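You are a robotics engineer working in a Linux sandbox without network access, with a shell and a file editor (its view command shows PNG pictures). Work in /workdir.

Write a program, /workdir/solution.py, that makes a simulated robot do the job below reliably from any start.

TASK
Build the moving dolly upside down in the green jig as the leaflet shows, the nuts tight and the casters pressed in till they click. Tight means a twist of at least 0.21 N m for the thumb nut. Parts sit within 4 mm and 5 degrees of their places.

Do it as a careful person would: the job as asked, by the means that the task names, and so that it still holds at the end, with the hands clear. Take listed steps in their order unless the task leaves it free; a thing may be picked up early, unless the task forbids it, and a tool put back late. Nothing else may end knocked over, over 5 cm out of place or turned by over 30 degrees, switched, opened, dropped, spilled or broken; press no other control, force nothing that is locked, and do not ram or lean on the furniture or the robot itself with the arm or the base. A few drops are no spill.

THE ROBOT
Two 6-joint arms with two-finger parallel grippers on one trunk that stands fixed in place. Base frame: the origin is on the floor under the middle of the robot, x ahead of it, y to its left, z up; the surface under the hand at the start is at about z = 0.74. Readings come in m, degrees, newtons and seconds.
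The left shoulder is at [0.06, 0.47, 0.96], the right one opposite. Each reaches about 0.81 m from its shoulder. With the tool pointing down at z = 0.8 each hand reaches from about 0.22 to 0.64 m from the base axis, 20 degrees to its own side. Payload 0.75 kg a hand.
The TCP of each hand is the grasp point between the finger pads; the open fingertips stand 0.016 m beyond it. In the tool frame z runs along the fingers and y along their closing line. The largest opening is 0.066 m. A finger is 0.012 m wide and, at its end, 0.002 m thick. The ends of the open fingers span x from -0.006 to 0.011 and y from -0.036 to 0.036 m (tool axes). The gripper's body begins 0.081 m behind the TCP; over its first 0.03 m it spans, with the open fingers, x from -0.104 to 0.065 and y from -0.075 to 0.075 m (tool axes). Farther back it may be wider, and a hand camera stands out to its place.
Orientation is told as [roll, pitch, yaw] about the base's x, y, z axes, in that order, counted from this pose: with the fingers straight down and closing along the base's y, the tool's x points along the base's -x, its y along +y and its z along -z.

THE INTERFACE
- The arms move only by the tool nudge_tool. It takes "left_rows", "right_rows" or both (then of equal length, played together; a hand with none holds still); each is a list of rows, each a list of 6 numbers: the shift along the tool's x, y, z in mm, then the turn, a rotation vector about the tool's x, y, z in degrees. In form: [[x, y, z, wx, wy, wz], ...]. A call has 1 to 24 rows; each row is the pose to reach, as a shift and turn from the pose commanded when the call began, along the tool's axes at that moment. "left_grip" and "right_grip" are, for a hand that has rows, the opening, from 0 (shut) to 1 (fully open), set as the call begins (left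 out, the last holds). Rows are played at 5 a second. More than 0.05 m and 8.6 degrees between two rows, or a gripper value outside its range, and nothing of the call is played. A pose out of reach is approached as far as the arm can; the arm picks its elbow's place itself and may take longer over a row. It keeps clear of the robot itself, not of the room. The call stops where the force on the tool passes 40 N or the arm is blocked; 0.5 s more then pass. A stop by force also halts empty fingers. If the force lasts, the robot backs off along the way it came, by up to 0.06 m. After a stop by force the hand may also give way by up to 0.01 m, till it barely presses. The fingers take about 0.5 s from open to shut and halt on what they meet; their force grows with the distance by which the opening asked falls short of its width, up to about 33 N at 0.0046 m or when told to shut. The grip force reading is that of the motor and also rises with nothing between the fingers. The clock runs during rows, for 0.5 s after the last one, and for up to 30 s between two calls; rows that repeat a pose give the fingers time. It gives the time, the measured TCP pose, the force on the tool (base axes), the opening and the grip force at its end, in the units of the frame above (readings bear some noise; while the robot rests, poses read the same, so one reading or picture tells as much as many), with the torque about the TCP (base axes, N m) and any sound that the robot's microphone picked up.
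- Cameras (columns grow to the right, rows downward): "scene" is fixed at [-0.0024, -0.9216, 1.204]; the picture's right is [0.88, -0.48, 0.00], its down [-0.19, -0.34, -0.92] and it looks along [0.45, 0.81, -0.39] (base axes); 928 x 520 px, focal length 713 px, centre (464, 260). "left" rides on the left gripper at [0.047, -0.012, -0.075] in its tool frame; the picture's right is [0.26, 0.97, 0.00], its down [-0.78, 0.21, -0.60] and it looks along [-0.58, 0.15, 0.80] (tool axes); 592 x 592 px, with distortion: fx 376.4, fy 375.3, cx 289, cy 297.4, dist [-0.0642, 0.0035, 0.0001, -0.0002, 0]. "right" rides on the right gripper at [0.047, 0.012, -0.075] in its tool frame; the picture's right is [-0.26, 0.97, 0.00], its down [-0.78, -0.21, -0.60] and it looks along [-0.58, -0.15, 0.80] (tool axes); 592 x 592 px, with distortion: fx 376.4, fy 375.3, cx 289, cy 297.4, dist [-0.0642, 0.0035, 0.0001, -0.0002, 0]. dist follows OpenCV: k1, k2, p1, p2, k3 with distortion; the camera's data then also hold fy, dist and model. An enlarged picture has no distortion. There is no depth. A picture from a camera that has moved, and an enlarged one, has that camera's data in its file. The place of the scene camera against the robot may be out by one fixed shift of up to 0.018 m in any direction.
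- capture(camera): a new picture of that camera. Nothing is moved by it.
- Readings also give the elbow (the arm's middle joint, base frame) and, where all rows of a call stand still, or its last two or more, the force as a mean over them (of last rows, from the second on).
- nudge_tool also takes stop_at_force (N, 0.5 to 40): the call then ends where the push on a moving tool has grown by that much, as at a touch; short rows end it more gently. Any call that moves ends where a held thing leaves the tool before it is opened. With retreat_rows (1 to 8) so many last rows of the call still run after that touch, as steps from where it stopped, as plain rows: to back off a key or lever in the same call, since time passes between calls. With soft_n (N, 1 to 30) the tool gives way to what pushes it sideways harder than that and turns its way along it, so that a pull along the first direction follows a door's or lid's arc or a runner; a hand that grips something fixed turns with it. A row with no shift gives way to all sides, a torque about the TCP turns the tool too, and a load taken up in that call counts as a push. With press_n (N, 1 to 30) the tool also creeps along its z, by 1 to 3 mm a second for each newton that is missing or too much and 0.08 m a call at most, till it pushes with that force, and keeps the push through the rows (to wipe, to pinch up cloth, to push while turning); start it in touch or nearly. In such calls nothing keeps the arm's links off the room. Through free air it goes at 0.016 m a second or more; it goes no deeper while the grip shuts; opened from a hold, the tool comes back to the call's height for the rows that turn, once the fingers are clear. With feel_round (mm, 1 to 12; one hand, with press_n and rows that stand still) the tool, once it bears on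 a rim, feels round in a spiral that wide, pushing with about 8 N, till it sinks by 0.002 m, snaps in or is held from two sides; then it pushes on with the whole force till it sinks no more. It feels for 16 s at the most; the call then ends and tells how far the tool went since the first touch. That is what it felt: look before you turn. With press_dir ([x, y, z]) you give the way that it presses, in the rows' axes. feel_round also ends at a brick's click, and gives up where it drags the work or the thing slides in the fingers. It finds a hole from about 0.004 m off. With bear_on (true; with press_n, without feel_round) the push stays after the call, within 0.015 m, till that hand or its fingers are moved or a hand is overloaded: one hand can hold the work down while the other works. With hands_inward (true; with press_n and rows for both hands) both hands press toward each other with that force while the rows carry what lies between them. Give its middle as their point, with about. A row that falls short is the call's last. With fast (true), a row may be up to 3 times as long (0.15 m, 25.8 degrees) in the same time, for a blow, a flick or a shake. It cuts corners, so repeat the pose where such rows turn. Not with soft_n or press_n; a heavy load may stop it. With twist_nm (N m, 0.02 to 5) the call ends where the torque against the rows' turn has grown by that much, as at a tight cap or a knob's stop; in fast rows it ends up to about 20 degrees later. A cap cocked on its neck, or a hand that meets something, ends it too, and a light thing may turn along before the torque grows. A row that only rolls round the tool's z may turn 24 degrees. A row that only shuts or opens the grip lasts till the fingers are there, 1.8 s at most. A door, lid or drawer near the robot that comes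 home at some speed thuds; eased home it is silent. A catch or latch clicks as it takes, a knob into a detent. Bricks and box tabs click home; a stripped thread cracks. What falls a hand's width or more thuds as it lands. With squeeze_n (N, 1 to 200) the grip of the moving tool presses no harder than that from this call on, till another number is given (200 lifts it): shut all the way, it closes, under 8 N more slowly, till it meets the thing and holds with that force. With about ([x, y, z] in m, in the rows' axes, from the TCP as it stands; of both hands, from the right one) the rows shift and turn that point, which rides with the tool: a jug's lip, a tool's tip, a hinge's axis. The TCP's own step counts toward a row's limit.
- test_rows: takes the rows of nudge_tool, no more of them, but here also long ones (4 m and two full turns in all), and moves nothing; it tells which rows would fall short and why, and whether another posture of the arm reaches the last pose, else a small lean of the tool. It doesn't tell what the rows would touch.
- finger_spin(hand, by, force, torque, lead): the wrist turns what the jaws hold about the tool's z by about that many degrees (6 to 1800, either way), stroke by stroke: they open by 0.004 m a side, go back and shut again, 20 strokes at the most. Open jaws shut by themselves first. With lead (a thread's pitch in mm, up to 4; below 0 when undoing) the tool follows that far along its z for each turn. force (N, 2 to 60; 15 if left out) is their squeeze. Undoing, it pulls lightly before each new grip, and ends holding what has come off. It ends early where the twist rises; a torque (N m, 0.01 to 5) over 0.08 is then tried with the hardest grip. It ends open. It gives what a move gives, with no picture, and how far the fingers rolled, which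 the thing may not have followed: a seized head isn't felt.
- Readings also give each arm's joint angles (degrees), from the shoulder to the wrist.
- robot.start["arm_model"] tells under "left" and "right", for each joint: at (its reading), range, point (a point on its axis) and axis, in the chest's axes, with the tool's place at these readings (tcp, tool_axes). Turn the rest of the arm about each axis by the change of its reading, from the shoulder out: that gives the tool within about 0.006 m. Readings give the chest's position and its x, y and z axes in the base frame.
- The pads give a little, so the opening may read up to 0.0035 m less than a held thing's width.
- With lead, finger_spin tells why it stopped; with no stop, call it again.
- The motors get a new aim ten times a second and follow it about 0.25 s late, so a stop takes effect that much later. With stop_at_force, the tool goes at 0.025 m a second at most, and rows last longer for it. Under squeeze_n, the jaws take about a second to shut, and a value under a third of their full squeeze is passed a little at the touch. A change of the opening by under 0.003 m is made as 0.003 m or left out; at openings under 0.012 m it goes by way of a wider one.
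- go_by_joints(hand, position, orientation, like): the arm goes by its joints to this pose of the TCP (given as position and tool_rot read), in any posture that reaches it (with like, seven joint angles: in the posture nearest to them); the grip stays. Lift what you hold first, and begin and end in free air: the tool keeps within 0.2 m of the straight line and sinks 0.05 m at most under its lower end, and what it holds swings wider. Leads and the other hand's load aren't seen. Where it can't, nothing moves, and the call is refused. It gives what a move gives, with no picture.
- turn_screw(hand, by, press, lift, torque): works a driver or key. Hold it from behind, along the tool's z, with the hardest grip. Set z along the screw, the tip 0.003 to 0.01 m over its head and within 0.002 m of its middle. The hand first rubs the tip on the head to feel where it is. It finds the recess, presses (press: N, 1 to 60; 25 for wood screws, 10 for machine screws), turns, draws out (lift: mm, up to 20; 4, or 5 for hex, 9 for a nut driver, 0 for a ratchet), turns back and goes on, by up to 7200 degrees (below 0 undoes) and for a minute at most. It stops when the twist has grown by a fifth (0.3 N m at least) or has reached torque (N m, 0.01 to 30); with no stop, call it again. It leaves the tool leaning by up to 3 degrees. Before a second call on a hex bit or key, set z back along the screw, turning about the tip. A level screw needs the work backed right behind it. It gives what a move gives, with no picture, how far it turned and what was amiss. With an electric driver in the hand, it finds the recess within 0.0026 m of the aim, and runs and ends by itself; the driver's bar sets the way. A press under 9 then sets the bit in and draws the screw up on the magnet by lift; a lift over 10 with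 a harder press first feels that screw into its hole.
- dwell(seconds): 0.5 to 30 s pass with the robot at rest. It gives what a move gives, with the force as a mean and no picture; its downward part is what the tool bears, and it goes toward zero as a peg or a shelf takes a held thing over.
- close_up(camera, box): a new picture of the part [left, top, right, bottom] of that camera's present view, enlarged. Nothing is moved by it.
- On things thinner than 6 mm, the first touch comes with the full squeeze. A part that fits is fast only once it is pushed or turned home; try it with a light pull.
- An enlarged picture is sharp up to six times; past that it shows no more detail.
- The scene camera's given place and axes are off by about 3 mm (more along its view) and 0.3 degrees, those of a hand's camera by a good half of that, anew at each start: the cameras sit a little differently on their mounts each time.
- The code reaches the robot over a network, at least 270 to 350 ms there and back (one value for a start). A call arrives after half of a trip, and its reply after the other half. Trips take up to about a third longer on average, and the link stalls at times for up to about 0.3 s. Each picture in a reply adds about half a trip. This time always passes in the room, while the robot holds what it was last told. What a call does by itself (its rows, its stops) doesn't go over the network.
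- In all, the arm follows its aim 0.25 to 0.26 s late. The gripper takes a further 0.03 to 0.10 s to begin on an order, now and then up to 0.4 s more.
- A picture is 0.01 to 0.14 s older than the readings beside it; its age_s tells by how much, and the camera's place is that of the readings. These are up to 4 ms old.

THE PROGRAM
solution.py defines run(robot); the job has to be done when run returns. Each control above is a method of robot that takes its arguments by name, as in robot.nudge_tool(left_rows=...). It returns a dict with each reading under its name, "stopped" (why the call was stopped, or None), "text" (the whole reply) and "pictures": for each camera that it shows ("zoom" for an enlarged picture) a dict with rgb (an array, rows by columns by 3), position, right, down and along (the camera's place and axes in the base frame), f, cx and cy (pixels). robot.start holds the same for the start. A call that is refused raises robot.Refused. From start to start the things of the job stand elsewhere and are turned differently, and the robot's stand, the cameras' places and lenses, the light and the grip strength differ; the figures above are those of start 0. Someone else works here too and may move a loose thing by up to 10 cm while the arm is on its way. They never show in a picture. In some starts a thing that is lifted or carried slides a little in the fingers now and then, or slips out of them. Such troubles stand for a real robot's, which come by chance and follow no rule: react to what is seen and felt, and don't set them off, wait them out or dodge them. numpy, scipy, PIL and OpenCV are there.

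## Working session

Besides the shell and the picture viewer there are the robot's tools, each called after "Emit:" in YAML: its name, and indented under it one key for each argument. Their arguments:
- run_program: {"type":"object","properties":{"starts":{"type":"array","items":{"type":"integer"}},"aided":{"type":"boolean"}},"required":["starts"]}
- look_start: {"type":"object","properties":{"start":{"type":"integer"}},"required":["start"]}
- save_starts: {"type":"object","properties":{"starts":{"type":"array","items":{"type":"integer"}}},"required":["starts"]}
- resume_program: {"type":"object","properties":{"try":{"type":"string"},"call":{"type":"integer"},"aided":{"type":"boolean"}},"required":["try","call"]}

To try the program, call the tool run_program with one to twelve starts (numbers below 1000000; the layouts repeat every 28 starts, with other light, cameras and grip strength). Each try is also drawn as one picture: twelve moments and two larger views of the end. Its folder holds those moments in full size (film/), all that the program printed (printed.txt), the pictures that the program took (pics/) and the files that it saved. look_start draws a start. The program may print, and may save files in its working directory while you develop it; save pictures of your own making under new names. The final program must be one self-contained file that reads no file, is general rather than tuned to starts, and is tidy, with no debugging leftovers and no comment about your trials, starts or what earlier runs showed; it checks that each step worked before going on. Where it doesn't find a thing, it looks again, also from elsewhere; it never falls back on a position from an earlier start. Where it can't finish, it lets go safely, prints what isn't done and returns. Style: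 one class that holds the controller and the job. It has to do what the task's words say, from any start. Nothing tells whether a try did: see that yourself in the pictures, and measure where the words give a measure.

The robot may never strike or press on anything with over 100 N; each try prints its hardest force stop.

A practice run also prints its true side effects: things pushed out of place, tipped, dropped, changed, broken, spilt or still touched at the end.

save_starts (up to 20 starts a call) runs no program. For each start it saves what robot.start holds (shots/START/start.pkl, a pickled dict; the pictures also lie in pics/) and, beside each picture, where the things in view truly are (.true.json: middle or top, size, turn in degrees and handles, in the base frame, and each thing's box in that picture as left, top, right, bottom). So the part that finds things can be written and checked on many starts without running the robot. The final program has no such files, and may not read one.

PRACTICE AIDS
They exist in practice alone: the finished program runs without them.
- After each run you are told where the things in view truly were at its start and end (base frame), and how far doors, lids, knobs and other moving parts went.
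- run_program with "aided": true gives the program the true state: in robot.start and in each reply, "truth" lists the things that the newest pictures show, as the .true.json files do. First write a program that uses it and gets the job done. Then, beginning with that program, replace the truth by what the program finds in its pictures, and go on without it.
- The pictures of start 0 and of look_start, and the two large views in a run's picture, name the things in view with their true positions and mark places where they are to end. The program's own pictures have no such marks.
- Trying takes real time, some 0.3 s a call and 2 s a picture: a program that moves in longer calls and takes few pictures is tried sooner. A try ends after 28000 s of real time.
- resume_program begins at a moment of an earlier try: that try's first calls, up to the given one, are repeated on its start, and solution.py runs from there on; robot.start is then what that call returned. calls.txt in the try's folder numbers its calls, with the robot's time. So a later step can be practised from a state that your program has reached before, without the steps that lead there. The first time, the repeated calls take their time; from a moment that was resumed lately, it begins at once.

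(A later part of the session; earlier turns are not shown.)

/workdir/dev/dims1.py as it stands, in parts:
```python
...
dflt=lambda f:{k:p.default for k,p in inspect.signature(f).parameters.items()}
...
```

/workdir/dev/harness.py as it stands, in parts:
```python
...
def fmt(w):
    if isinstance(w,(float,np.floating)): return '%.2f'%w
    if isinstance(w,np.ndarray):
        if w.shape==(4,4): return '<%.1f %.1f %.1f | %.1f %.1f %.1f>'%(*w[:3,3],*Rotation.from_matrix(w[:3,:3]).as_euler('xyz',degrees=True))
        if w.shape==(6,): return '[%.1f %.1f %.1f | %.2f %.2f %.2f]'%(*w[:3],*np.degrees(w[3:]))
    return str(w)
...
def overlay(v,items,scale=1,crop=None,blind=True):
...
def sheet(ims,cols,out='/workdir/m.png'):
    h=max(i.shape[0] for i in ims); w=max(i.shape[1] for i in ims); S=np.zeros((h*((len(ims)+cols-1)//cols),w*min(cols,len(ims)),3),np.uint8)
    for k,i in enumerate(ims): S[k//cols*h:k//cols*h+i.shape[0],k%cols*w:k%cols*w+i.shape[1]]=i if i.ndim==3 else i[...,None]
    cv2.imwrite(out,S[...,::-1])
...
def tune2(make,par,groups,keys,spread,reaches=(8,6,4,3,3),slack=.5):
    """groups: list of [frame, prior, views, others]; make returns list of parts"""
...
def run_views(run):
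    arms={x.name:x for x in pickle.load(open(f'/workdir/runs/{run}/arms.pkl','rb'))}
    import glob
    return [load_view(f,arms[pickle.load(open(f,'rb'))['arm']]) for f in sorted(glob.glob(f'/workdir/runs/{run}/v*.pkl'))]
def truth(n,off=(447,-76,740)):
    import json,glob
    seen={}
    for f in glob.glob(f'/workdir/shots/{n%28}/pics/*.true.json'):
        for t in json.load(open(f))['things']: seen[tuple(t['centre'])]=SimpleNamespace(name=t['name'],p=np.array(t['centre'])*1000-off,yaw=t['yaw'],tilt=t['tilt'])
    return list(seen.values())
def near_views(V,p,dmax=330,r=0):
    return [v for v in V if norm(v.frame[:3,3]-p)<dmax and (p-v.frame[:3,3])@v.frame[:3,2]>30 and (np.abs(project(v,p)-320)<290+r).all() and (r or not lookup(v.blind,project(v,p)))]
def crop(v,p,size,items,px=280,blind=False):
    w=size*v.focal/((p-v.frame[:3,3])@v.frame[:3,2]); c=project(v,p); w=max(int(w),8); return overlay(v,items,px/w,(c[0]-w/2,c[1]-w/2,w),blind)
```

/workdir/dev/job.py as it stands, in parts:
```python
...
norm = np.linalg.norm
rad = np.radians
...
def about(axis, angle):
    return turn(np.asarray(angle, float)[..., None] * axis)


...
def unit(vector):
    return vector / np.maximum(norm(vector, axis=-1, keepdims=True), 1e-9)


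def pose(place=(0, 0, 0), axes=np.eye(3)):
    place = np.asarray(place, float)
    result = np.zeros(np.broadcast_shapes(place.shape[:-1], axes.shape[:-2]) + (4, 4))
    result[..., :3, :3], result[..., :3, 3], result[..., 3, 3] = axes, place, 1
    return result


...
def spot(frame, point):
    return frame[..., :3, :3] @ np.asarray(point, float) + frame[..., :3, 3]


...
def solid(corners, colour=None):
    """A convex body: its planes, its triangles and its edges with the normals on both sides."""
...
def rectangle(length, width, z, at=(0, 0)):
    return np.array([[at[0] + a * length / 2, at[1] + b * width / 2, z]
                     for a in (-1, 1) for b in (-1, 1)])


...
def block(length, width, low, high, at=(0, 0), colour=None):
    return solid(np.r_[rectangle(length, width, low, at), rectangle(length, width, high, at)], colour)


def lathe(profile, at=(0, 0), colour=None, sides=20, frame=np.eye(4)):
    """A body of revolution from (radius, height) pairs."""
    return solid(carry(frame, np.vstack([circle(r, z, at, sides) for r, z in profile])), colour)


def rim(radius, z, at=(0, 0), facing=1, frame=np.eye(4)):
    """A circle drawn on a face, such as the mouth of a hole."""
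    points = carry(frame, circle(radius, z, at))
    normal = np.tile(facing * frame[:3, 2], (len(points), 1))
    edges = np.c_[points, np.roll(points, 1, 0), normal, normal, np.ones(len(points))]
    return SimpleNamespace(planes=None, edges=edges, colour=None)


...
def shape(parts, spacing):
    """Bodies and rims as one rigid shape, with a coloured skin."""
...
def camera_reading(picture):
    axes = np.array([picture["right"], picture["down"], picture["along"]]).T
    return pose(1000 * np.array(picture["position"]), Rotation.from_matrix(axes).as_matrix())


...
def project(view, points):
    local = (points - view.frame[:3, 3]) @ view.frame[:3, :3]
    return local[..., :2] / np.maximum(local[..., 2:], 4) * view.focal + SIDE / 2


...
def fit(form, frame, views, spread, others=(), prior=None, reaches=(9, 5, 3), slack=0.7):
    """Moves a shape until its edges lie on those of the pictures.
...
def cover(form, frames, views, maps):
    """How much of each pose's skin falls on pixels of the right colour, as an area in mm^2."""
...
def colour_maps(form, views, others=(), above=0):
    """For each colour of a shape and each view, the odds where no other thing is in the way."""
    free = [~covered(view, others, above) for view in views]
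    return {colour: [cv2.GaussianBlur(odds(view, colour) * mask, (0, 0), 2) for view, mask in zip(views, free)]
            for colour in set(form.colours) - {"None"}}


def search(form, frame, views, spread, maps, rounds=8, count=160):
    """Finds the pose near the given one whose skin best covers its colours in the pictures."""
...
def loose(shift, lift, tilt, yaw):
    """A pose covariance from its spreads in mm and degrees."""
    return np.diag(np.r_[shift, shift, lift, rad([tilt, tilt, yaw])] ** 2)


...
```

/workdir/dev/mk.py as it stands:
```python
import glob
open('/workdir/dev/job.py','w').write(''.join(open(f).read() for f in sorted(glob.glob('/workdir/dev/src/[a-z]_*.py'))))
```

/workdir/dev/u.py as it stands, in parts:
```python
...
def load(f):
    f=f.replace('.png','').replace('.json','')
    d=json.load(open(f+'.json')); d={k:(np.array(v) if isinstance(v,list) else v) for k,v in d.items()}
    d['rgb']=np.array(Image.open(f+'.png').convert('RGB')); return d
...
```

```bash
cd /workdir; grep -v adjust runs/011_start3/log.txt | tail -8; echo; grep -v adjust runs/011_start8/log.txt | tail -6; python3 - <<'E'
import sys; sys.path.insert(0,'/workdir/dev')
from harness import *
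for n in (3,8):
    C=pickle.load(open(f'runs/011_start{n}/calls.pkl','rb'))
    for k,c,a,r in C[-6:]:
        if c!='capture': print(n,k,c,len(a.get('left_rows',[])),r['left_position'],r['left_joint angles'],r['left_elbow'],r['left_ft_force'],r['right_position'],r['right_elbow'])
C=pickle.load(open(f'runs/011_start0/calls.pkl','rb'))
for k,c,a,r in C[34:66]:
    if c!='capture': print(k,c,len(a.get('right_rows',[])),r['t'],r['right_position'],r['right_joint angles'],r['right_ft_force'],r['text'][-80:] if 'ound' in r['text'] else '')
E
```

```text
  21   48.4 c2 fingers 0.74 <2.2 -1.2 -1.9 | -0.0 0.0 0.1>
  38   78.3 c4 jig 0.69 490 [-5.6 -9.3 0.1 | -1.78 1.64 2.12] [-3.3 -9.9 -2.1 | -2.25 2.83 2.21]
  40   82.7 c5 jig 0.66 531 [0.4 3.3 0.8 | 0.27 0.07 -0.03] [0.3 -1.2 0.1 | -0.32 0.06 -0.05]
  42   89.3 c5 jig 0.66 480 [0.0 0.0 0.0 | 0.00 0.00 0.00] [-0.4 -0.8 0.3 | 0.06 0.14 0.08]
  44   92.9 c5 jig 0.63 396 [0.0 0.0 0.0 | 0.00 0.00 0.00] [0.2 0.6 -0.1 | -0.12 -0.09 -0.03]
  47  103.2 c5 jig 0.65 597 [0.0 0.0 0.0 | 0.00 0.00 0.00] [0.5 0.1 0.3 | -0.19 0.05 -0.05]
  49  106.9 c6 jig 0.67 684 [0.0 0.0 0.0 | 0.00 0.00 0.00] [0.3 -0.0 -0.0 | 0.02 0.16 0.00]
  51  110.7 c6 jig 0.57 762 [0.0 0.0 0.0 | 0.00 0.00 0.00] [0.2 0.5 0.6 | -0.02 0.09 0.08]

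  40   83.3 c6 jig 0.67 541 [-1.3 -2.0 0.5 | -0.26 0.05 -0.27] [-0.9 -3.7 0.8 | -0.42 -0.07 -0.09]
  42   89.9 c6 jig 0.64 490 [0.0 0.0 0.0 | 0.00 0.00 0.00] [-0.5 0.9 -0.4 | -0.09 -0.19 0.12]
  44   93.4 c6 jig 0.64 393 [0.0 0.0 0.0 | 0.00 0.00 0.00] [0.3 1.7 0.0 | -0.09 -0.09 0.03]
  47  103.9 c6 jig 0.66 607 [0.0 0.0 0.0 | 0.00 0.00 0.00] [0.1 -0.5 -0.2 | -0.17 0.03 -0.01]
  49  107.5 c7 jig 0.67 690 [0.0 0.0 0.0 | 0.00 0.00 0.00] [0.3 -0.8 0.3 | 0.10 0.01 0.07]
  51  111.3 c7 jig 0.57 754 [0.0 0.0 0.0 | 0.00 0.00 0.00] [-0.1 0.3 -0.1 | 0.14 0.25 0.11]
3 50 nudge_tool 11 [0.3411, 0.0325, 0.8033] [70.9, 36.5, 0.0, 104.1, -83.2, 38.1, -5.0] [0.134, 0.2561, 1.166] [3.2, -8.8, -7.0] [0.2491, -0.5056, 1.0419] [-0.063, -0.4463, 1.239]
3 52 nudge_tool 24 [0.3979, 0.0366, 0.7819] [49.8, 43.7, 0.0, 78.7, 8.7, 44.7, 65.3] [0.221, 0.279, 1.1361] [-11.0, 14.7, 4.1] [0.2491, -0.5057, 1.042] [-0.0641, -0.446, 1.239]
3 53 nudge_tool 13 [0.4105, 0.0438, 0.779] [45.9, 45.3, 0.0, 76.9, 18.0, 47.1, 73.0] [0.2379, 0.2869, 1.1291] [8.1, -8.5, -1.1] [0.2489, -0.506, 1.0422] [-0.0641, -0.446, 1.239]
3 54 go_by_joints 0 [0.41, 0.0439, 0.7789] [45.9, 45.3, 0.0, 76.9, 17.9, 47.2, 73.0] [0.237, 0.2871, 1.129] [-2.1, 3.3, -0.2] [0.2489, -0.5059, 1.0422] [-0.0641, -0.446, 1.239]
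8 48 nudge_tool 10 [0.461, 0.029, 0.8372] [50.2, 42.1, 0.0, 72.1, -10.8, 43.6, -94.7] [0.2171, 0.2821, 1.1431] [1.8, -2.3, 3.4] [0.2482, -0.5045, 1.0432] [-0.065, -0.448, 1.238]
8 50 nudge_tool 11 [0.3509, 0.0301, 0.8054] [70.4, 37.5, 0.0, 103.0, -86.1, 39.5, -4.8] [0.137, 0.2529, 1.162] [4.1, -10.5, -6.4] [0.2481, -0.5045, 1.0432] [-0.065, -0.448, 1.238]
8 52 nudge_tool 24 [0.3852, 0.0724, 0.783] [60.7, 40.2, 0.0, 89.7, -38.7, 45.4, 30.1] [0.177, 0.2611, 1.1512] [2.5, -4.3, 0.1] [0.2481, -0.5046, 1.0432] [-0.065, -0.448, 1.238]
8 53 go_by_joints 0 [0.3848, 0.0734, 0.7829] [60.8, 40.2, 0.0, 89.7, -38.8, 45.6, 30.2] [0.177, 0.2611, 1.1512] [-1.7, 2.7, 1.6] [0.2481, -0.5046, 1.0432] [-0.065, -0.448, 1.238]
36 nudge_tool 16 70.9 [0.2991, -0.3748, 0.8322] [19.0, 4.8, 0.0, 133.6, 4.7, 49.4, -3.5] [7.8, 2.8, -3.0] 
38 nudge_tool 7 73.6 [0.3033, -0.3948, 0.826] [7.4, 7.3, 0.0, 133.5, 16.1, 51.0, -48.2] [-7.7, 0.3, 1.9] 
40 nudge_tool 6 76.1 [0.3249, -0.4036, 0.8118] [1.4, 24.1, 0.0, 117.2, 18.6, 70.6, -72.0] [-9.1, 1.0, 2.0] 
42 nudge_tool 12 79.9 [0.3301, -0.3539, 0.81] [25.6, 30.4, 0.0, 105.9, -3.5, 79.5, -101.0] [-7.2, -4.8, 2.4] 
44 nudge_tool 10 83.3 [0.2884, -0.3201, 0.8075] [50.9, 25.4, 0.0, 119.1, -26.3, 69.7, -119.4] [5.5, 6.4, -4.2] 
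46 nudge_tool 18 88.2 [0.2711, -0.3164, 0.7988] [58.3, 30.7, 0.0, 118.9, -30.9, 74.3, -2.3] [-3.0, -5.4, 3.6] 
48 nudge_tool 13 92.2 [0.359, -0.1892, 0.8377] [56.7, 22.4, 0.0, 110.0, -37.7, 51.8, 25.4] [-1.1, -0.5, 3.7] 
50 nudge_tool 11 95.7 [0.3981, -0.2436, 0.8452] [25.2, 15.2, 0.0, 117.7, 30.4, 37.0, -45.5] [1.0, 0.5, 4.9] 
52 nudge_tool 10 99.0 [0.4329, -0.2359, 0.839] [21.7, 34.3, 0.0, 87.2, 24.6, 73.0, -88.2] [-12.1, -3.7, 1.6] 
54 nudge_tool 13 102.9 [0.4378, -0.1936, 0.8377] [34.5, 48.8, 0.0, 59.3, 4.0, 96.2, -130.3] [2.5, 2.5, 3.6] 
56 nudge_tool 10 106.4 [0.4057, -0.1688, 0.8401] [48.6, 40.6, 0.0, 74.4, -17.6, 82.9, -152.3] [1.4, 0.7, 3.8] 
58 nudge_tool 9 109.6 [0.357, -0.1785, 0.8314] [60.9, 24.9, 0.0, 110.6, -47.6, 52.7, -153.2] [5.4, 8.4, -4.7] 
60 nudge_tool 24 115.7 [0.338, -0.4588, 0.9977] [13.1, -15.7, 0.0, 120.0, -15.8, 74.3, -50.4] [8.0, 1.6, 2.4] 
61 nudge_tool 12 118.9 [0.2514, -0.5028, 1.044] [-9.4, -35.4, 0.0, 124.7, -0.2, 85.1, 0.5] [5.4, 0.3, 4.3] 
62 nudge_tool 0 123.3 [0.2506, -0.5029, 1.044] [-9.8, -35.5, 0.0, 124.8, 0.0, 85.2, 0.5] [5.4, 1.6, 1.8] 
64 nudge_tool 0 127.0 [0.2503, -0.5029, 1.0437] [-9.8, -35.5, 0.0, 124.8, 0.0, 85.2, 0.5] [2.9, 0.2, 2.2] 
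66 nudge_tool 0 133.2 [0.2502, -0.503, 1.0433] [-9.8, -35.6, 0.0, 124.9, 0.0, 85.2, 0.5] [2.3, 1.0, 1.6] 
```

View /workdir/runs/011_start3/film.png

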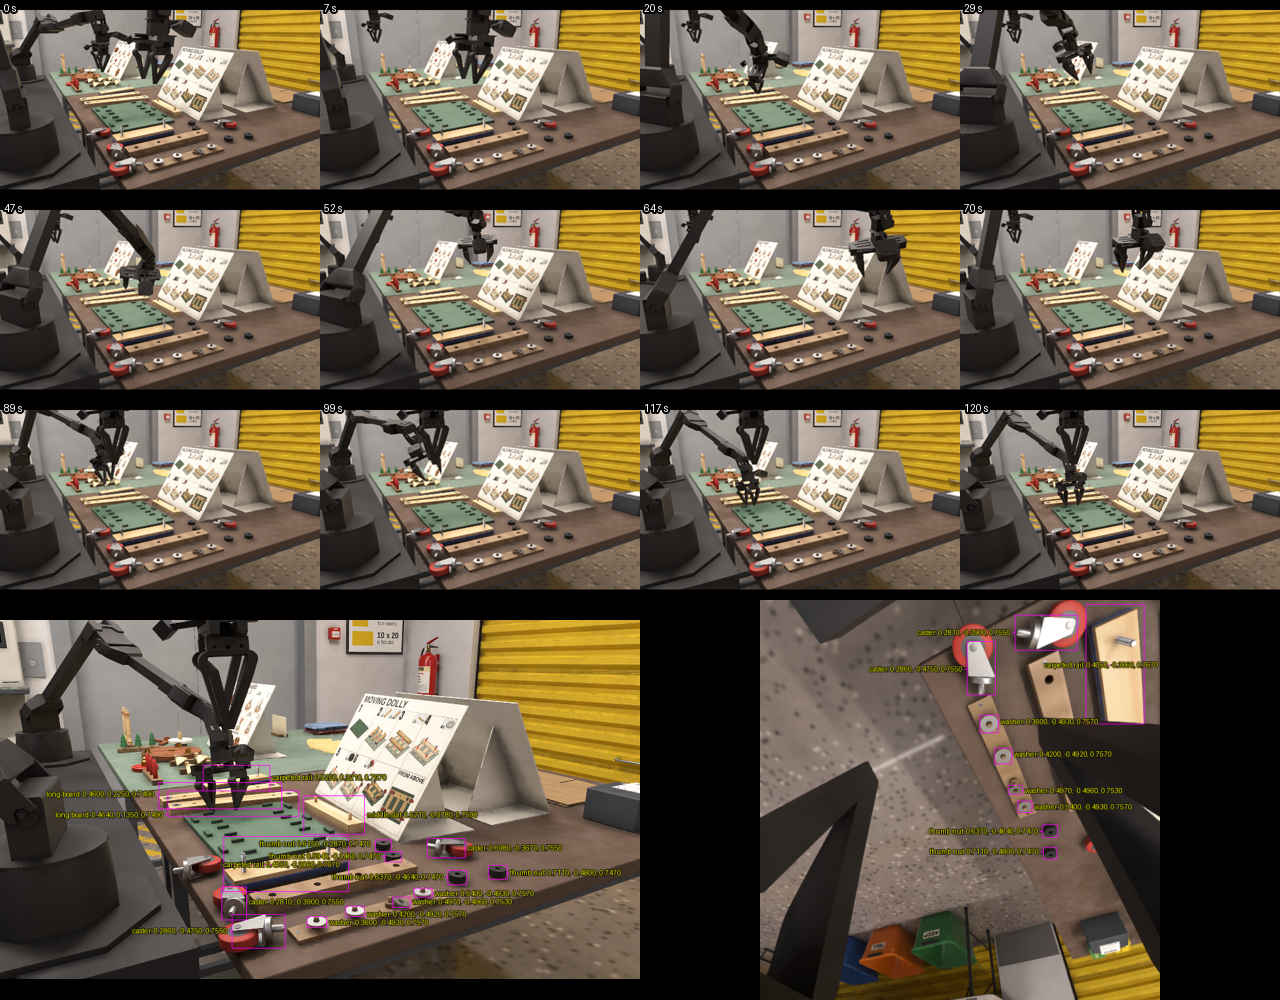

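```bash
cd /workdir; python3 - <<'E'
import sys; sys.path.insert(0,'/workdir/dev')
from harness import *
V=run_views('011_start0')
print([v.n for v in V])
sheet([overlay(v,[],.4) for v in V[14:27]],5)
for v in V[14:27]: print(v.n,fmt(v.frame@pickle.load(open('runs/011_start0/arms.pkl','rb'))[0].fingers))
E
ls runs/011_start0/film | head -20; cat runs/011_start0/calls.txt | sed -n 40,50p | cut -c1-200
```

```text
[5, 7, 9, 11, 14, 16, 18, 21, 23, 25, 27, 29, 31, 33, 35, 37, 39, 41, 43, 45, 47, 49, 51, 53, 55, 57, 59, 63, 65, 67, 69, 72, 74, 76, 79, 81, 83, 85, 87]
35 <62.9 -250.8 228.8 | 176.0 -19.6 100.8>
37 <-145.2 -299.6 93.1 | 176.4 -10.5 -160.3>
39 <-141.3 -317.0 87.8 | 161.8 -2.9 -135.1>
41 <-118.9 -326.0 76.7 | 142.4 0.2 -117.6>
43 <-111.9 -279.4 75.3 | 141.6 4.1 -53.1>
45 <-150.2 -247.8 73.1 | 138.3 4.3 5.3>
47 <-166.3 -243.1 65.6 | -159.2 -48.4 -108.6>
49 <-78.4 -119.0 99.6 | -150.2 0.6 -124.3>
51 <-46.8 -165.9 103.7 | 166.5 17.3 -133.7>
53 <-11.8 -161.0 101.1 | 159.6 19.8 -83.6>
55 <-4.9 -121.1 101.8 | 160.9 19.9 -19.1>
57 <-35.7 -97.7 103.9 | 155.4 10.7 23.0>
59 <-79.0 -108.0 94.9 | 142.7 2.6 65.1>
00_0s.png
01_13s.png
02_28s.png
03_53s.png
04_64s.png
05_76s.png
06_89s.png
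07_103s.png
08_116s.png
09_143s.png
10_161s.png
11_177s.png
40 76.1 s nudge_tool
41 76.4 s capture
42 79.9 s nudge_tool
43 80.2 s capture
44 83.3 s nudge_tool
45 83.5 s capture
46 88.2 s nudge_tool
47 88.5 s capture
48 92.2 s nudge_tool
49 92.4 s capture
50 95.7 s nudge_tool
```

View /workdir/m.png

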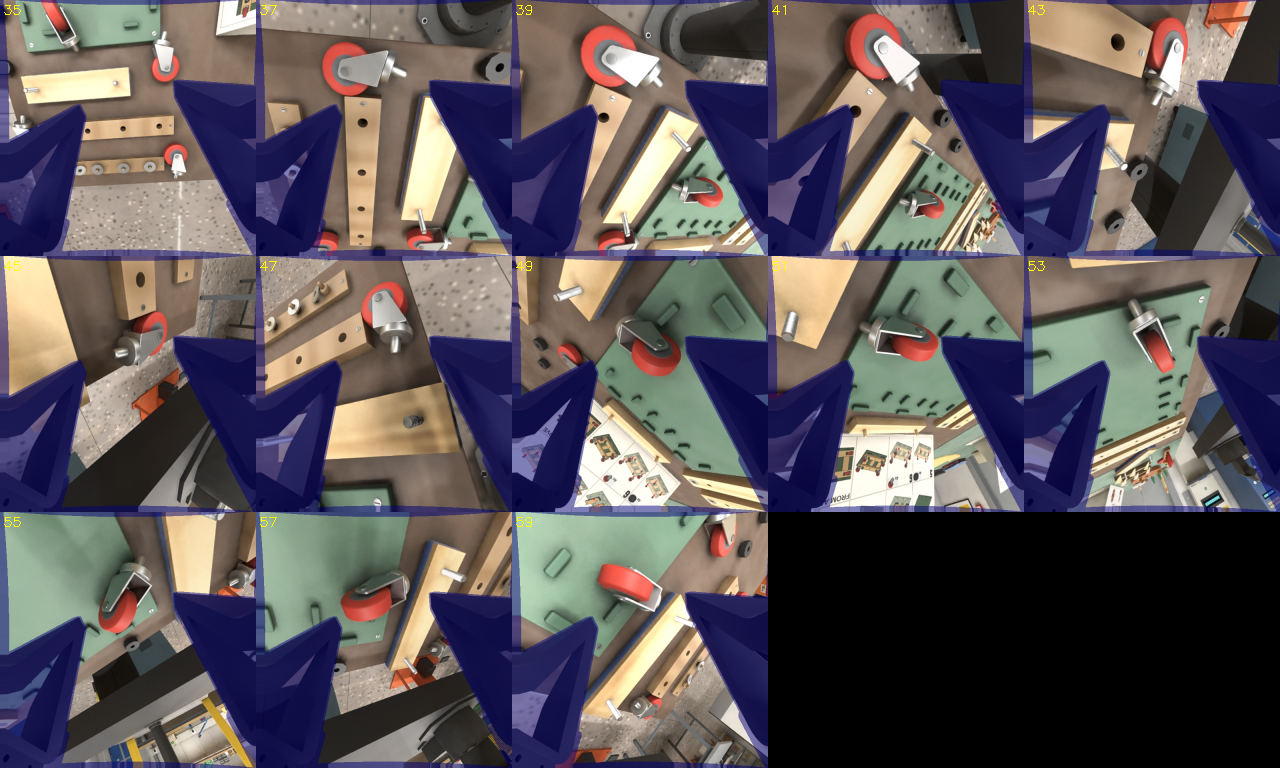

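```bash
cd /workdir; cat > dev/cast1.py <<'E'
import sys; sys.path.insert(0,'/workdir/dev')
from harness import *
from dims1 import dflt
def caster(rs=4.0,ls=15,rt=2.5,rf=15.6,hf=6,hb=7.6,x0=-15.2,x1=19.9,w=12.8,tp=2,ax=16,az=40.5,R=25,R2=24,hw=8.5,rh=14.5,e0=8,e1=23.4,zt=47.8,rr=4.5,z0=3,z1=5):
    axle=pose([ax,0,az],about(X,-np.pi/2))
    P=[lathe([(rt,-ls),(rs,-ls+2.5),(rs,0)],colour='grey'),lathe([(rf,0),(rf,hf)],colour='grey'),block(x1-x0,2*w-2*tp-.2,hb+.1,hb+2,((x0+x1)/2,0),'grey'),
       lathe([(R2,-hw),(R,-hw+2),(R,hw-2),(R2,hw)],colour='red',sides=24,frame=axle)]
    for s in(-1,1):
        P.append(solid([[x,s*y,z] for y in(w-tp,w) for x,z in((x0,hb),(x1,hb),(e1,zt-z1),(e1-4,zt),(e0+4,zt),(e0,zt-z0))],'grey'))
        P+= [rim(rh,s*(hw+.01),facing=s,frame=axle),rim(rr,s*(w+.8),facing=s,frame=axle)]
    return P
if __name__=='__main__':
  form=shape(caster(),5); G=[]; ims=[]
  V=run_views('011_start0')
  for t in truth(0,(445,-77,740)):
      if t.name=='caster':
            vs=near_views(V,t.p,220 if t.p[0]<0 else 400)
            maps=colour_maps(form,vs); F=[]
            for base in ([about(X,s*rad(93)) for s in (-1,1)] if t.tilt>80 else [about(Y,rad(52))]):
                C=np.array([pose(t.p-R@[4.5,0,17],R) for R in about(Z,rad(np.arange(0,360,10)))@base])
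                T=C[cover(form,C,vs,maps).argmax()]
                T=search(form,T,vs,loose(3,2,4,5),maps)
                F.append(fit(form,T,vs,loose(3,2,4,5)))
            f=max(F,key=lambda f:f.quality); print(fmt(f.frame),[round(f.quality,2) for f in F],len(vs),spot(f.frame,[4.,0,16.5])-t.p)
            G.append([f.frame,f.frame,vs,[]])
  par=dflt(caster)
  for i in range(3): par=tune2(caster,par,G,[k for k in par if k not in('tp','rs','rt')],loose(3,1,2,5),reaches=(5,4,3,3))
  form=shape(caster(**par),5); print([fmt(g[0]) for g in G])
  for T,_,vs,_ in G:
      if T[0,3]>0: continue
      p=spot(T,[10,0,27]); ims+=[crop(v,p,100,[(form,T)],320) for v in vs if v.n in (37,39,43,47,51,53,55,59) and norm(v.frame[:3,3]-p)<185]
  sheet(ims,4)
E
python3 dev/cast1.py
```

```text
<-168.0 -292.8 17.0 | 94.8 -0.6 -15.3> [np.float64(0.28), np.float64(0.47)] 6 [ 0.51 -0.7   0.68]
<-33.1 -153.2 24.3 | 7.2 52.7 117.1> [np.float64(0.46)] 9 [-0.31  1.44  0.05]
<156.5 -432.9 16.7 | 95.7 -3.7 163.7> [np.float64(0.48), np.float64(0.66)] 3 [0.22 1.02 0.33]
{'ls': 15.24, 'rf': 15.73, 'hf': 7.45, 'hb': 8.25, 'x0': -14.59, 'x1': 19.61, 'w': 13.44, 'ax': 16.08, 'az': 40.48, 'R': 24.98, 'R2': 24.63, 'hw': 7.51, 'rh': 14.45, 'e0': 7.16, 'e1': 23.42, 'zt': 47.42, 'rr': 4.52, 'z0': 1.22, 'z1': 3.08} q [0.57 0.55 0.72]
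{'ls': 15.39, 'rf': 15.84, 'hf': 7.47, 'hb': 8.34, 'x0': -14.3, 'x1': 19.65, 'w': 13.48, 'ax': 15.82, 'az': 40.52, 'R': 24.97, 'R2': 24.64, 'hw': 7.42, 'rh': 14.4, 'e0': 6.78, 'e1': 23.14, 'zt': 47.44, 'rr': 4.5, 'z0': 1.29, 'z1': 2.93} q [0.57 0.57 0.72]
{'ls': 15.42, 'rf': 15.86, 'hf': 7.5, 'hb': 8.41, 'x0': -14.15, 'x1': 19.68, 'w': 13.5, 'ax': 15.72, 'az': 40.56, 'R': 24.97, 'R2': 24.62, 'hw': 7.43, 'rh': 14.38, 'e0': 6.65, 'e1': 23.02, 'zt': 47.46, 'rr': 4.5, 'z0': 1.31, 'z1': 2.89} q [0.57 0.57 0.72]
['<-168.1 -292.9 16.5 | 93.5 0.6 -14.8>', '<-32.8 -153.2 24.4 | 5.9 52.8 115.8>', '<156.6 -433.1 16.3 | 94.7 -2.6 164.3>']
```

View /workdir/m.png

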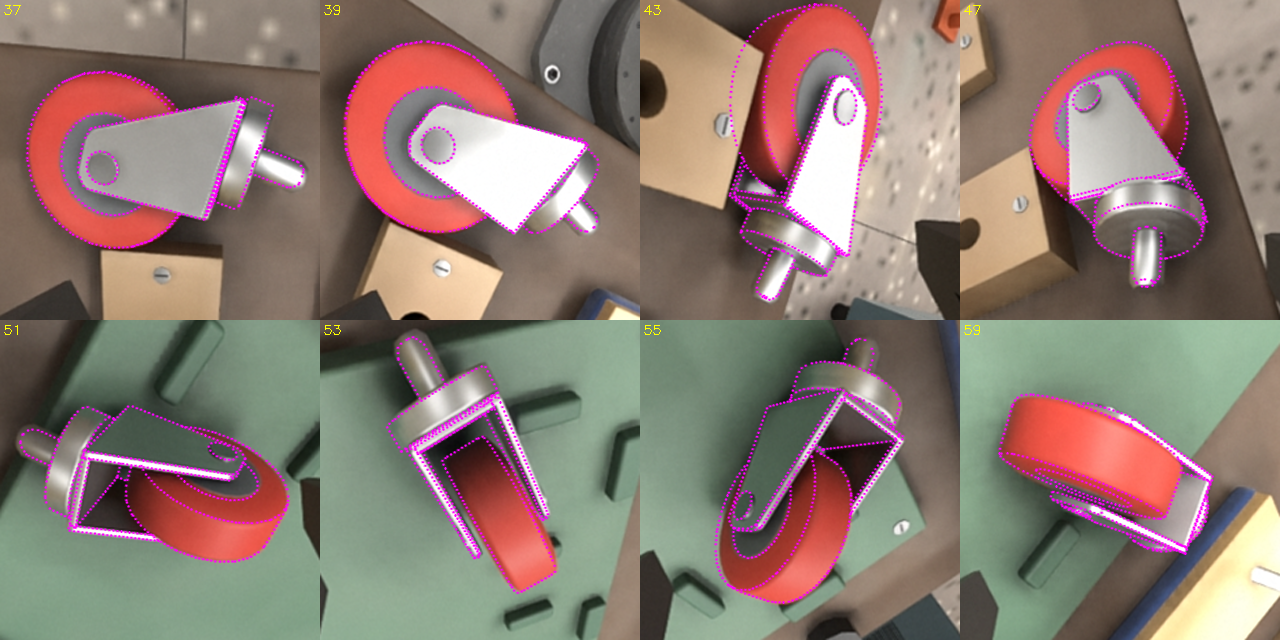

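```bash
cd /workdir; cat > dev/src/b_parts.py <<'E'

# ---------------------------------------------------------------- parts

JIG_TOP, BAR, BOARD, STUD, DOWEL = 12.0, 21.0, 18.0, 54.5, 38.0
PITCH_X, RAIL_Y, SOCKET_Y = 78.0, 100.0, 142.0
RACK_HOLES, RACK_TOP = (-112.5, -37.5, 37.5, 112.5), 19.0
STEM, AXLE = 16.0, np.array([15.8, 0, 40.5])


def jig_shape():
    parts = [block(248.2, 318.1, 0, JIG_TOP, colour="green")]
    for end in (-1, 1):
        for y in (-133, -67, -25, 25, 67, 133):
            parts.append(block(23.8, 7, JIG_TOP, JIG_TOP + 7, (end * 72.5, y)))
        for y in (-RAIL_Y, 0, RAIL_Y):
            parts.append(block(10.6, 29, JIG_TOP, JIG_TOP + 7, (end * 112, y)))
        parts += [rim(3.5, JIG_TOP, (end * 113, y)) for y in (-149.1, 149.1)]
    return shape(parts, 14)


def pins(top, tip):
    return [lathe([(3.75, BAR), (3.75, top - 1.5), (tip, top)], (x, 0), sides=12) for x in (-PITCH_X, PITCH_X)]


def rail_shape():
    carpet = solid(np.r_[rectangle(206, 52, 0), rectangle(210, 56, 2), rectangle(210, 56, 10), rectangle(207, 53, 13)])
    return shape([block(206, 52, 13, BAR, colour="wood"), carpet] + pins(STUD, 3), 9)


def board_shape():
    holes = [rim(4.5, BOARD, (x, 0)) for x in (-RAIL_Y, 0, RAIL_Y)]
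    sockets = [rim(radius, BOARD, (x, 0)) for x in (-SOCKET_Y, SOCKET_Y) for radius in (5.1, 12)]
    return shape([block(320, 50, 0, BOARD, colour="wood")] + holes + sockets, 10)


def holder_shape():
    pegs = [lathe([(radius, low), (radius, high)], (x, 0), sides=12)
            for x in (-90, -30, 30, 90) for radius, low, high in ((7, 6, 16), (3.7, 16, 24))]
    return shape([block(250, 36, 0, 6, colour="wood")] + pegs, 8)


def caster_shape():
    axle = pose(AXLE, about(X, -np.pi / 2))
    plate = ((-14.3, 8.3), (19.7, 8.3), (23, 44.5), (19, 47.5), (10.7, 47.5), (6.7, 46.2))
    parts = [lathe([(3, -STEM), (4.6, 3 - STEM), (4.6, 0)], colour="grey", sides=12),
             lathe([(15.9, 0), (15.9, 7.5)], colour="grey"),
             block(34, 22.8, 8.4, 10.3, (2.7, 0)),
             lathe([(24.3, -7.8), (25, -6), (25, 6), (24.3, 7.8)], colour="red", sides=24, frame=axle)]
    for side in (-1, 1):
        parts += [solid([[x, side * y, z] for y in (11.5, 13.5) for x, z in plate], "grey"),
                  rim(14.4, side * 7.81, facing=side, frame=axle), rim(4.5, side * 14.3, facing=side, frame=axle)]
    form = shape(parts, 5)
    form.colours[(form.colours == "red") & (norm((form.points - AXLE)[:, [0, 2]], axis=1) < 14.4)] = "grey"
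    return form


def finger_blade(side, opening):
    """The wedge of one finger in the tool frame."""
    corners = [[x, side * (opening / 2 + y), z]
               for xs, ys, z in (((-1.8, 7.8), (0.2, 3.4), 16), ((-23.7, 20.4), (6.3, 28.8), -45))
               for x in xs for y in ys]
    return solid(corners)


def finger_root(side, opening):
    return block(60, 29, -85, -45, (3, side * (opening / 2 + 20.5)))


FORMS = {
    "jig": jig_shape(),
    "rack": shape([block(285, 40, 0, RACK_TOP, colour="wood")] + [rim(5.5, RACK_TOP, (x, 0)) for x in RACK_HOLES], 9),
    "holder": holder_shape(),
    "slat": shape([block(210, 40, 0, BAR, colour="wood")] + pins(DOWEL, 2.8), 9),
    "rail": rail_shape(),
    "board": board_shape(),
    "washer": shape([lathe([(13, -1), (13, 1)], colour="grey", sides=24), rim(4.5, 1), rim(4.5, -1, facing=-1)], 3),
    "nut": shape([lathe([(14.4, -7), (14.4, 7)], colour="dark"), rim(4, 7), rim(4, -7, facing=-1)], 4),
    "caster": caster_shape(),
}
JIG = FORMS["jig"]
E
python3 dev/mk.py; cat > dev/leaf0.py <<'E'
import sys; sys.path.insert(0,'/workdir/dev')
from harness import *
V=run_views('011_start1')
W=[v for v in V if (np.abs(project(v,np.array([260,0,100.]))-320)<330).all()]
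print([v.n for v in W])
sheet([overlay(v,[],.42,blind=False) for v in W[:10]],5)
E
python3 dev/leaf0.py
```

```text
[5, 9, 18, 23, 38, 42]
```

View /workdir/m.png

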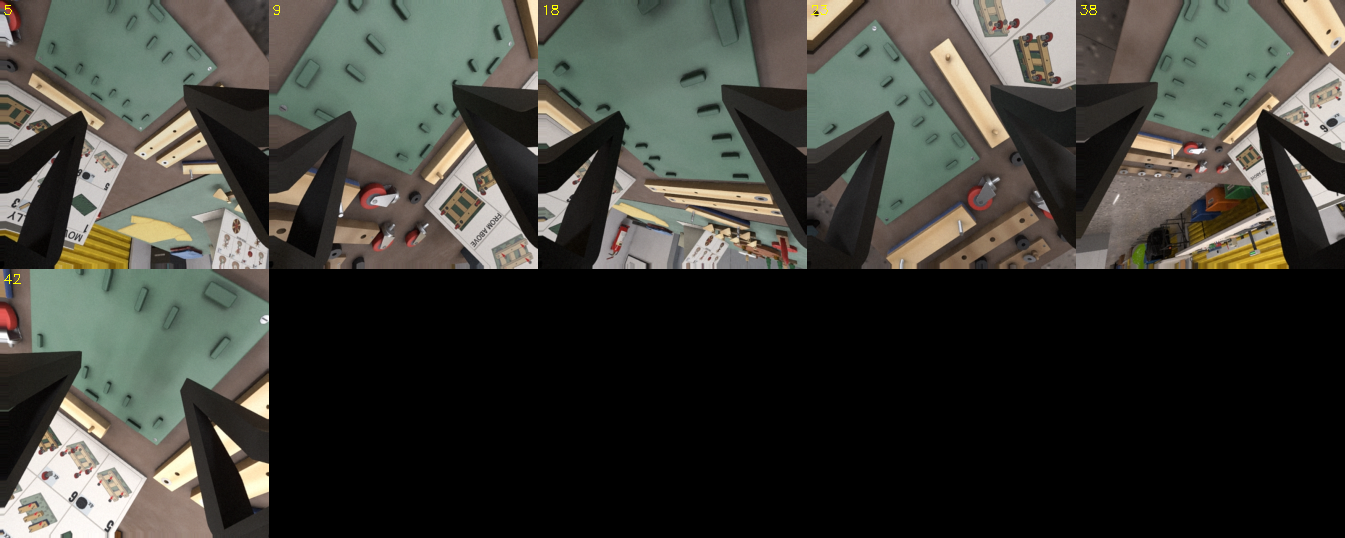

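```bash
cd /workdir; cat > dev/leaf1.py <<'E'
import sys; sys.path.insert(0,'/workdir/dev')
from harness import *
from dims1 import dflt
P=pickle.load(open('shots/0/start.pkl','rb'))['pictures']['scene']; F=pose(-np.array([445,-77,740]))@camera_reading(P)
ray=lambda u,v:F[:3,:3]@[(u-P['cx'])/P['f'],(v-P['cy'])/P['f'],1]
g=lambda u,v:F[:3,3]-ray(u,v)*F[2,3]/ray(u,v)[2]
a,b,c=g(505,213),g(648,300),g(746,273); e=unit(a-b)
for p,uv in((a,(578,68)),(b,(752,107))):
    r=ray(*uv); print(p,F[:3,3]+r*((p-F[:3,3])@e)/(r@e))
print(c,norm(a-b))
def leaf(w=420,d=110,h=275):
    return [solid([[x,s*w/2,z] for s in(-1,1) for x,z in((0,0),(d,h),(d+2,h-1),(3,0))],'wood')]
form=shape(leaf(),20); G=[]
for n in (0,1,2,4,5,6,9,10,11,12):
    V=run_views(f'011_start{n}'); vs=[v for v in V if (np.abs(project(v,np.array([240,0,40.]))-320)<400).all()][:8]
    T=pose([225,35,0]); T=search(form,T,vs,loose(25,.1,.1,4),colour_maps(form,vs)); f=fit(form,T,vs,loose(10,.3,.3,2),reaches=(20,12,7,4),slack=1.5)
    print(n,len(vs),fmt(T),fmt(f.frame),round(f.quality,2)); G.append([f.frame,f.frame,vs,[]])
par=dflt(leaf)
for i in range(3): par=tune2(leaf,par,G,list(par),loose(10,.3,.3,2),reaches=(20,14,9,5),slack=1.5)
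print([fmt(g[0]) for g in G])
sheet([overlay(v,[(shape(leaf(**par),20),G[1][0])],.42,blind=False) for v in G[1][2][:5]],5)
E
python3 dev/leaf1.py
```

```text
[276.26 294.47  -0.  ] [429.93 286.01 272.68]
[ 252.12 -143.9     0.  ] [ 403.1  -152.22  272.36]
[ 458.9  -145.03    0.  ] 439.0367838840799
0 8 <240.8 42.3 0.0 | 0.0 -0.0 -3.0> <244.7 50.7 0.1 | -0.3 0.2 -3.8> 0.64
1 8 <252.9 38.6 0.0 | -0.0 -0.0 -1.7> <248.7 38.8 0.3 | -0.6 -0.1 -1.7> 0.49
2 8 <244.4 -37.7 0.0 | 0.0 0.0 2.4> <245.2 -33.5 0.0 | 0.5 0.5 2.5> 0.67
4 8 <238.8 14.2 0.0 | -0.0 -0.0 -2.8> <239.9 6.8 0.0 | -1.0 0.2 -2.6> 0.55
5 8 <198.9 32.0 0.0 | 0.0 0.0 6.9> <210.1 36.8 0.0 | -0.5 0.2 5.7> 0.33
6 8 <238.6 24.2 0.0 | 0.0 0.0 -0.5> <235.5 23.2 0.4 | -0.7 -0.4 1.4> 0.47
9 8 <208.7 37.8 0.0 | 0.0 0.0 -8.4> <212.1 33.4 0.0 | -0.3 -0.4 -10.1> 0.2
10 8 <244.7 -36.6 0.1 | 0.0 0.0 -1.1> <246.2 -30.1 -0.2 | 0.1 0.5 -2.9> 0.71
11 8 <230.9 -41.8 0.0 | 0.0 0.1 0.2> <236.3 -61.3 -0.1 | 0.7 0.4 1.8> 0.68
12 8 <242.3 33.8 0.0 | 0.0 -0.0 -5.9> <242.5 37.4 -0.1 | -0.0 0.8 -3.5> 0.6
{'w': 414.36, 'd': 136.82, 'h': 268.72} q [0.69 0.54 0.75 0.71 0.71 0.52 0.22 0.76 0.69 0.73]
{'w': 414.45, 'd': 141.83, 'h': 267.86} q [0.71 0.55 0.75 0.69 0.74 0.51 0.22 0.77 0.73 0.75]
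{'w': 414.39, 'd': 141.98, 'h': 267.96} q [0.7  0.54 0.75 0.7  0.75 0.51 0.22 0.77 0.75 0.75]
['<239.7 47.8 0.5 | -0.1 -0.2 -3.0>', '<248.6 42.1 0.5 | -0.3 0.1 -1.4>', '<244.0 -37.7 0.1 | 0.2 0.7 2.2>', '<236.5 -2.5 0.3 | -0.8 0.4 -2.5>', '<226.4 41.2 0.4 | 0.0 0.7 -1.0>', '<236.3 26.9 0.3 | -0.3 -0.6 2.2>', '<214.1 31.8 0.1 | -1.1 -0.6 -15.6>', '<243.9 -32.6 -0.1 | 0.2 0.8 -2.6>', '<233.2 -63.2 -0.1 | 0.8 0.3 1.8>', '<240.6 37.0 0.1 | 0.0 0.9 -3.0>']
```

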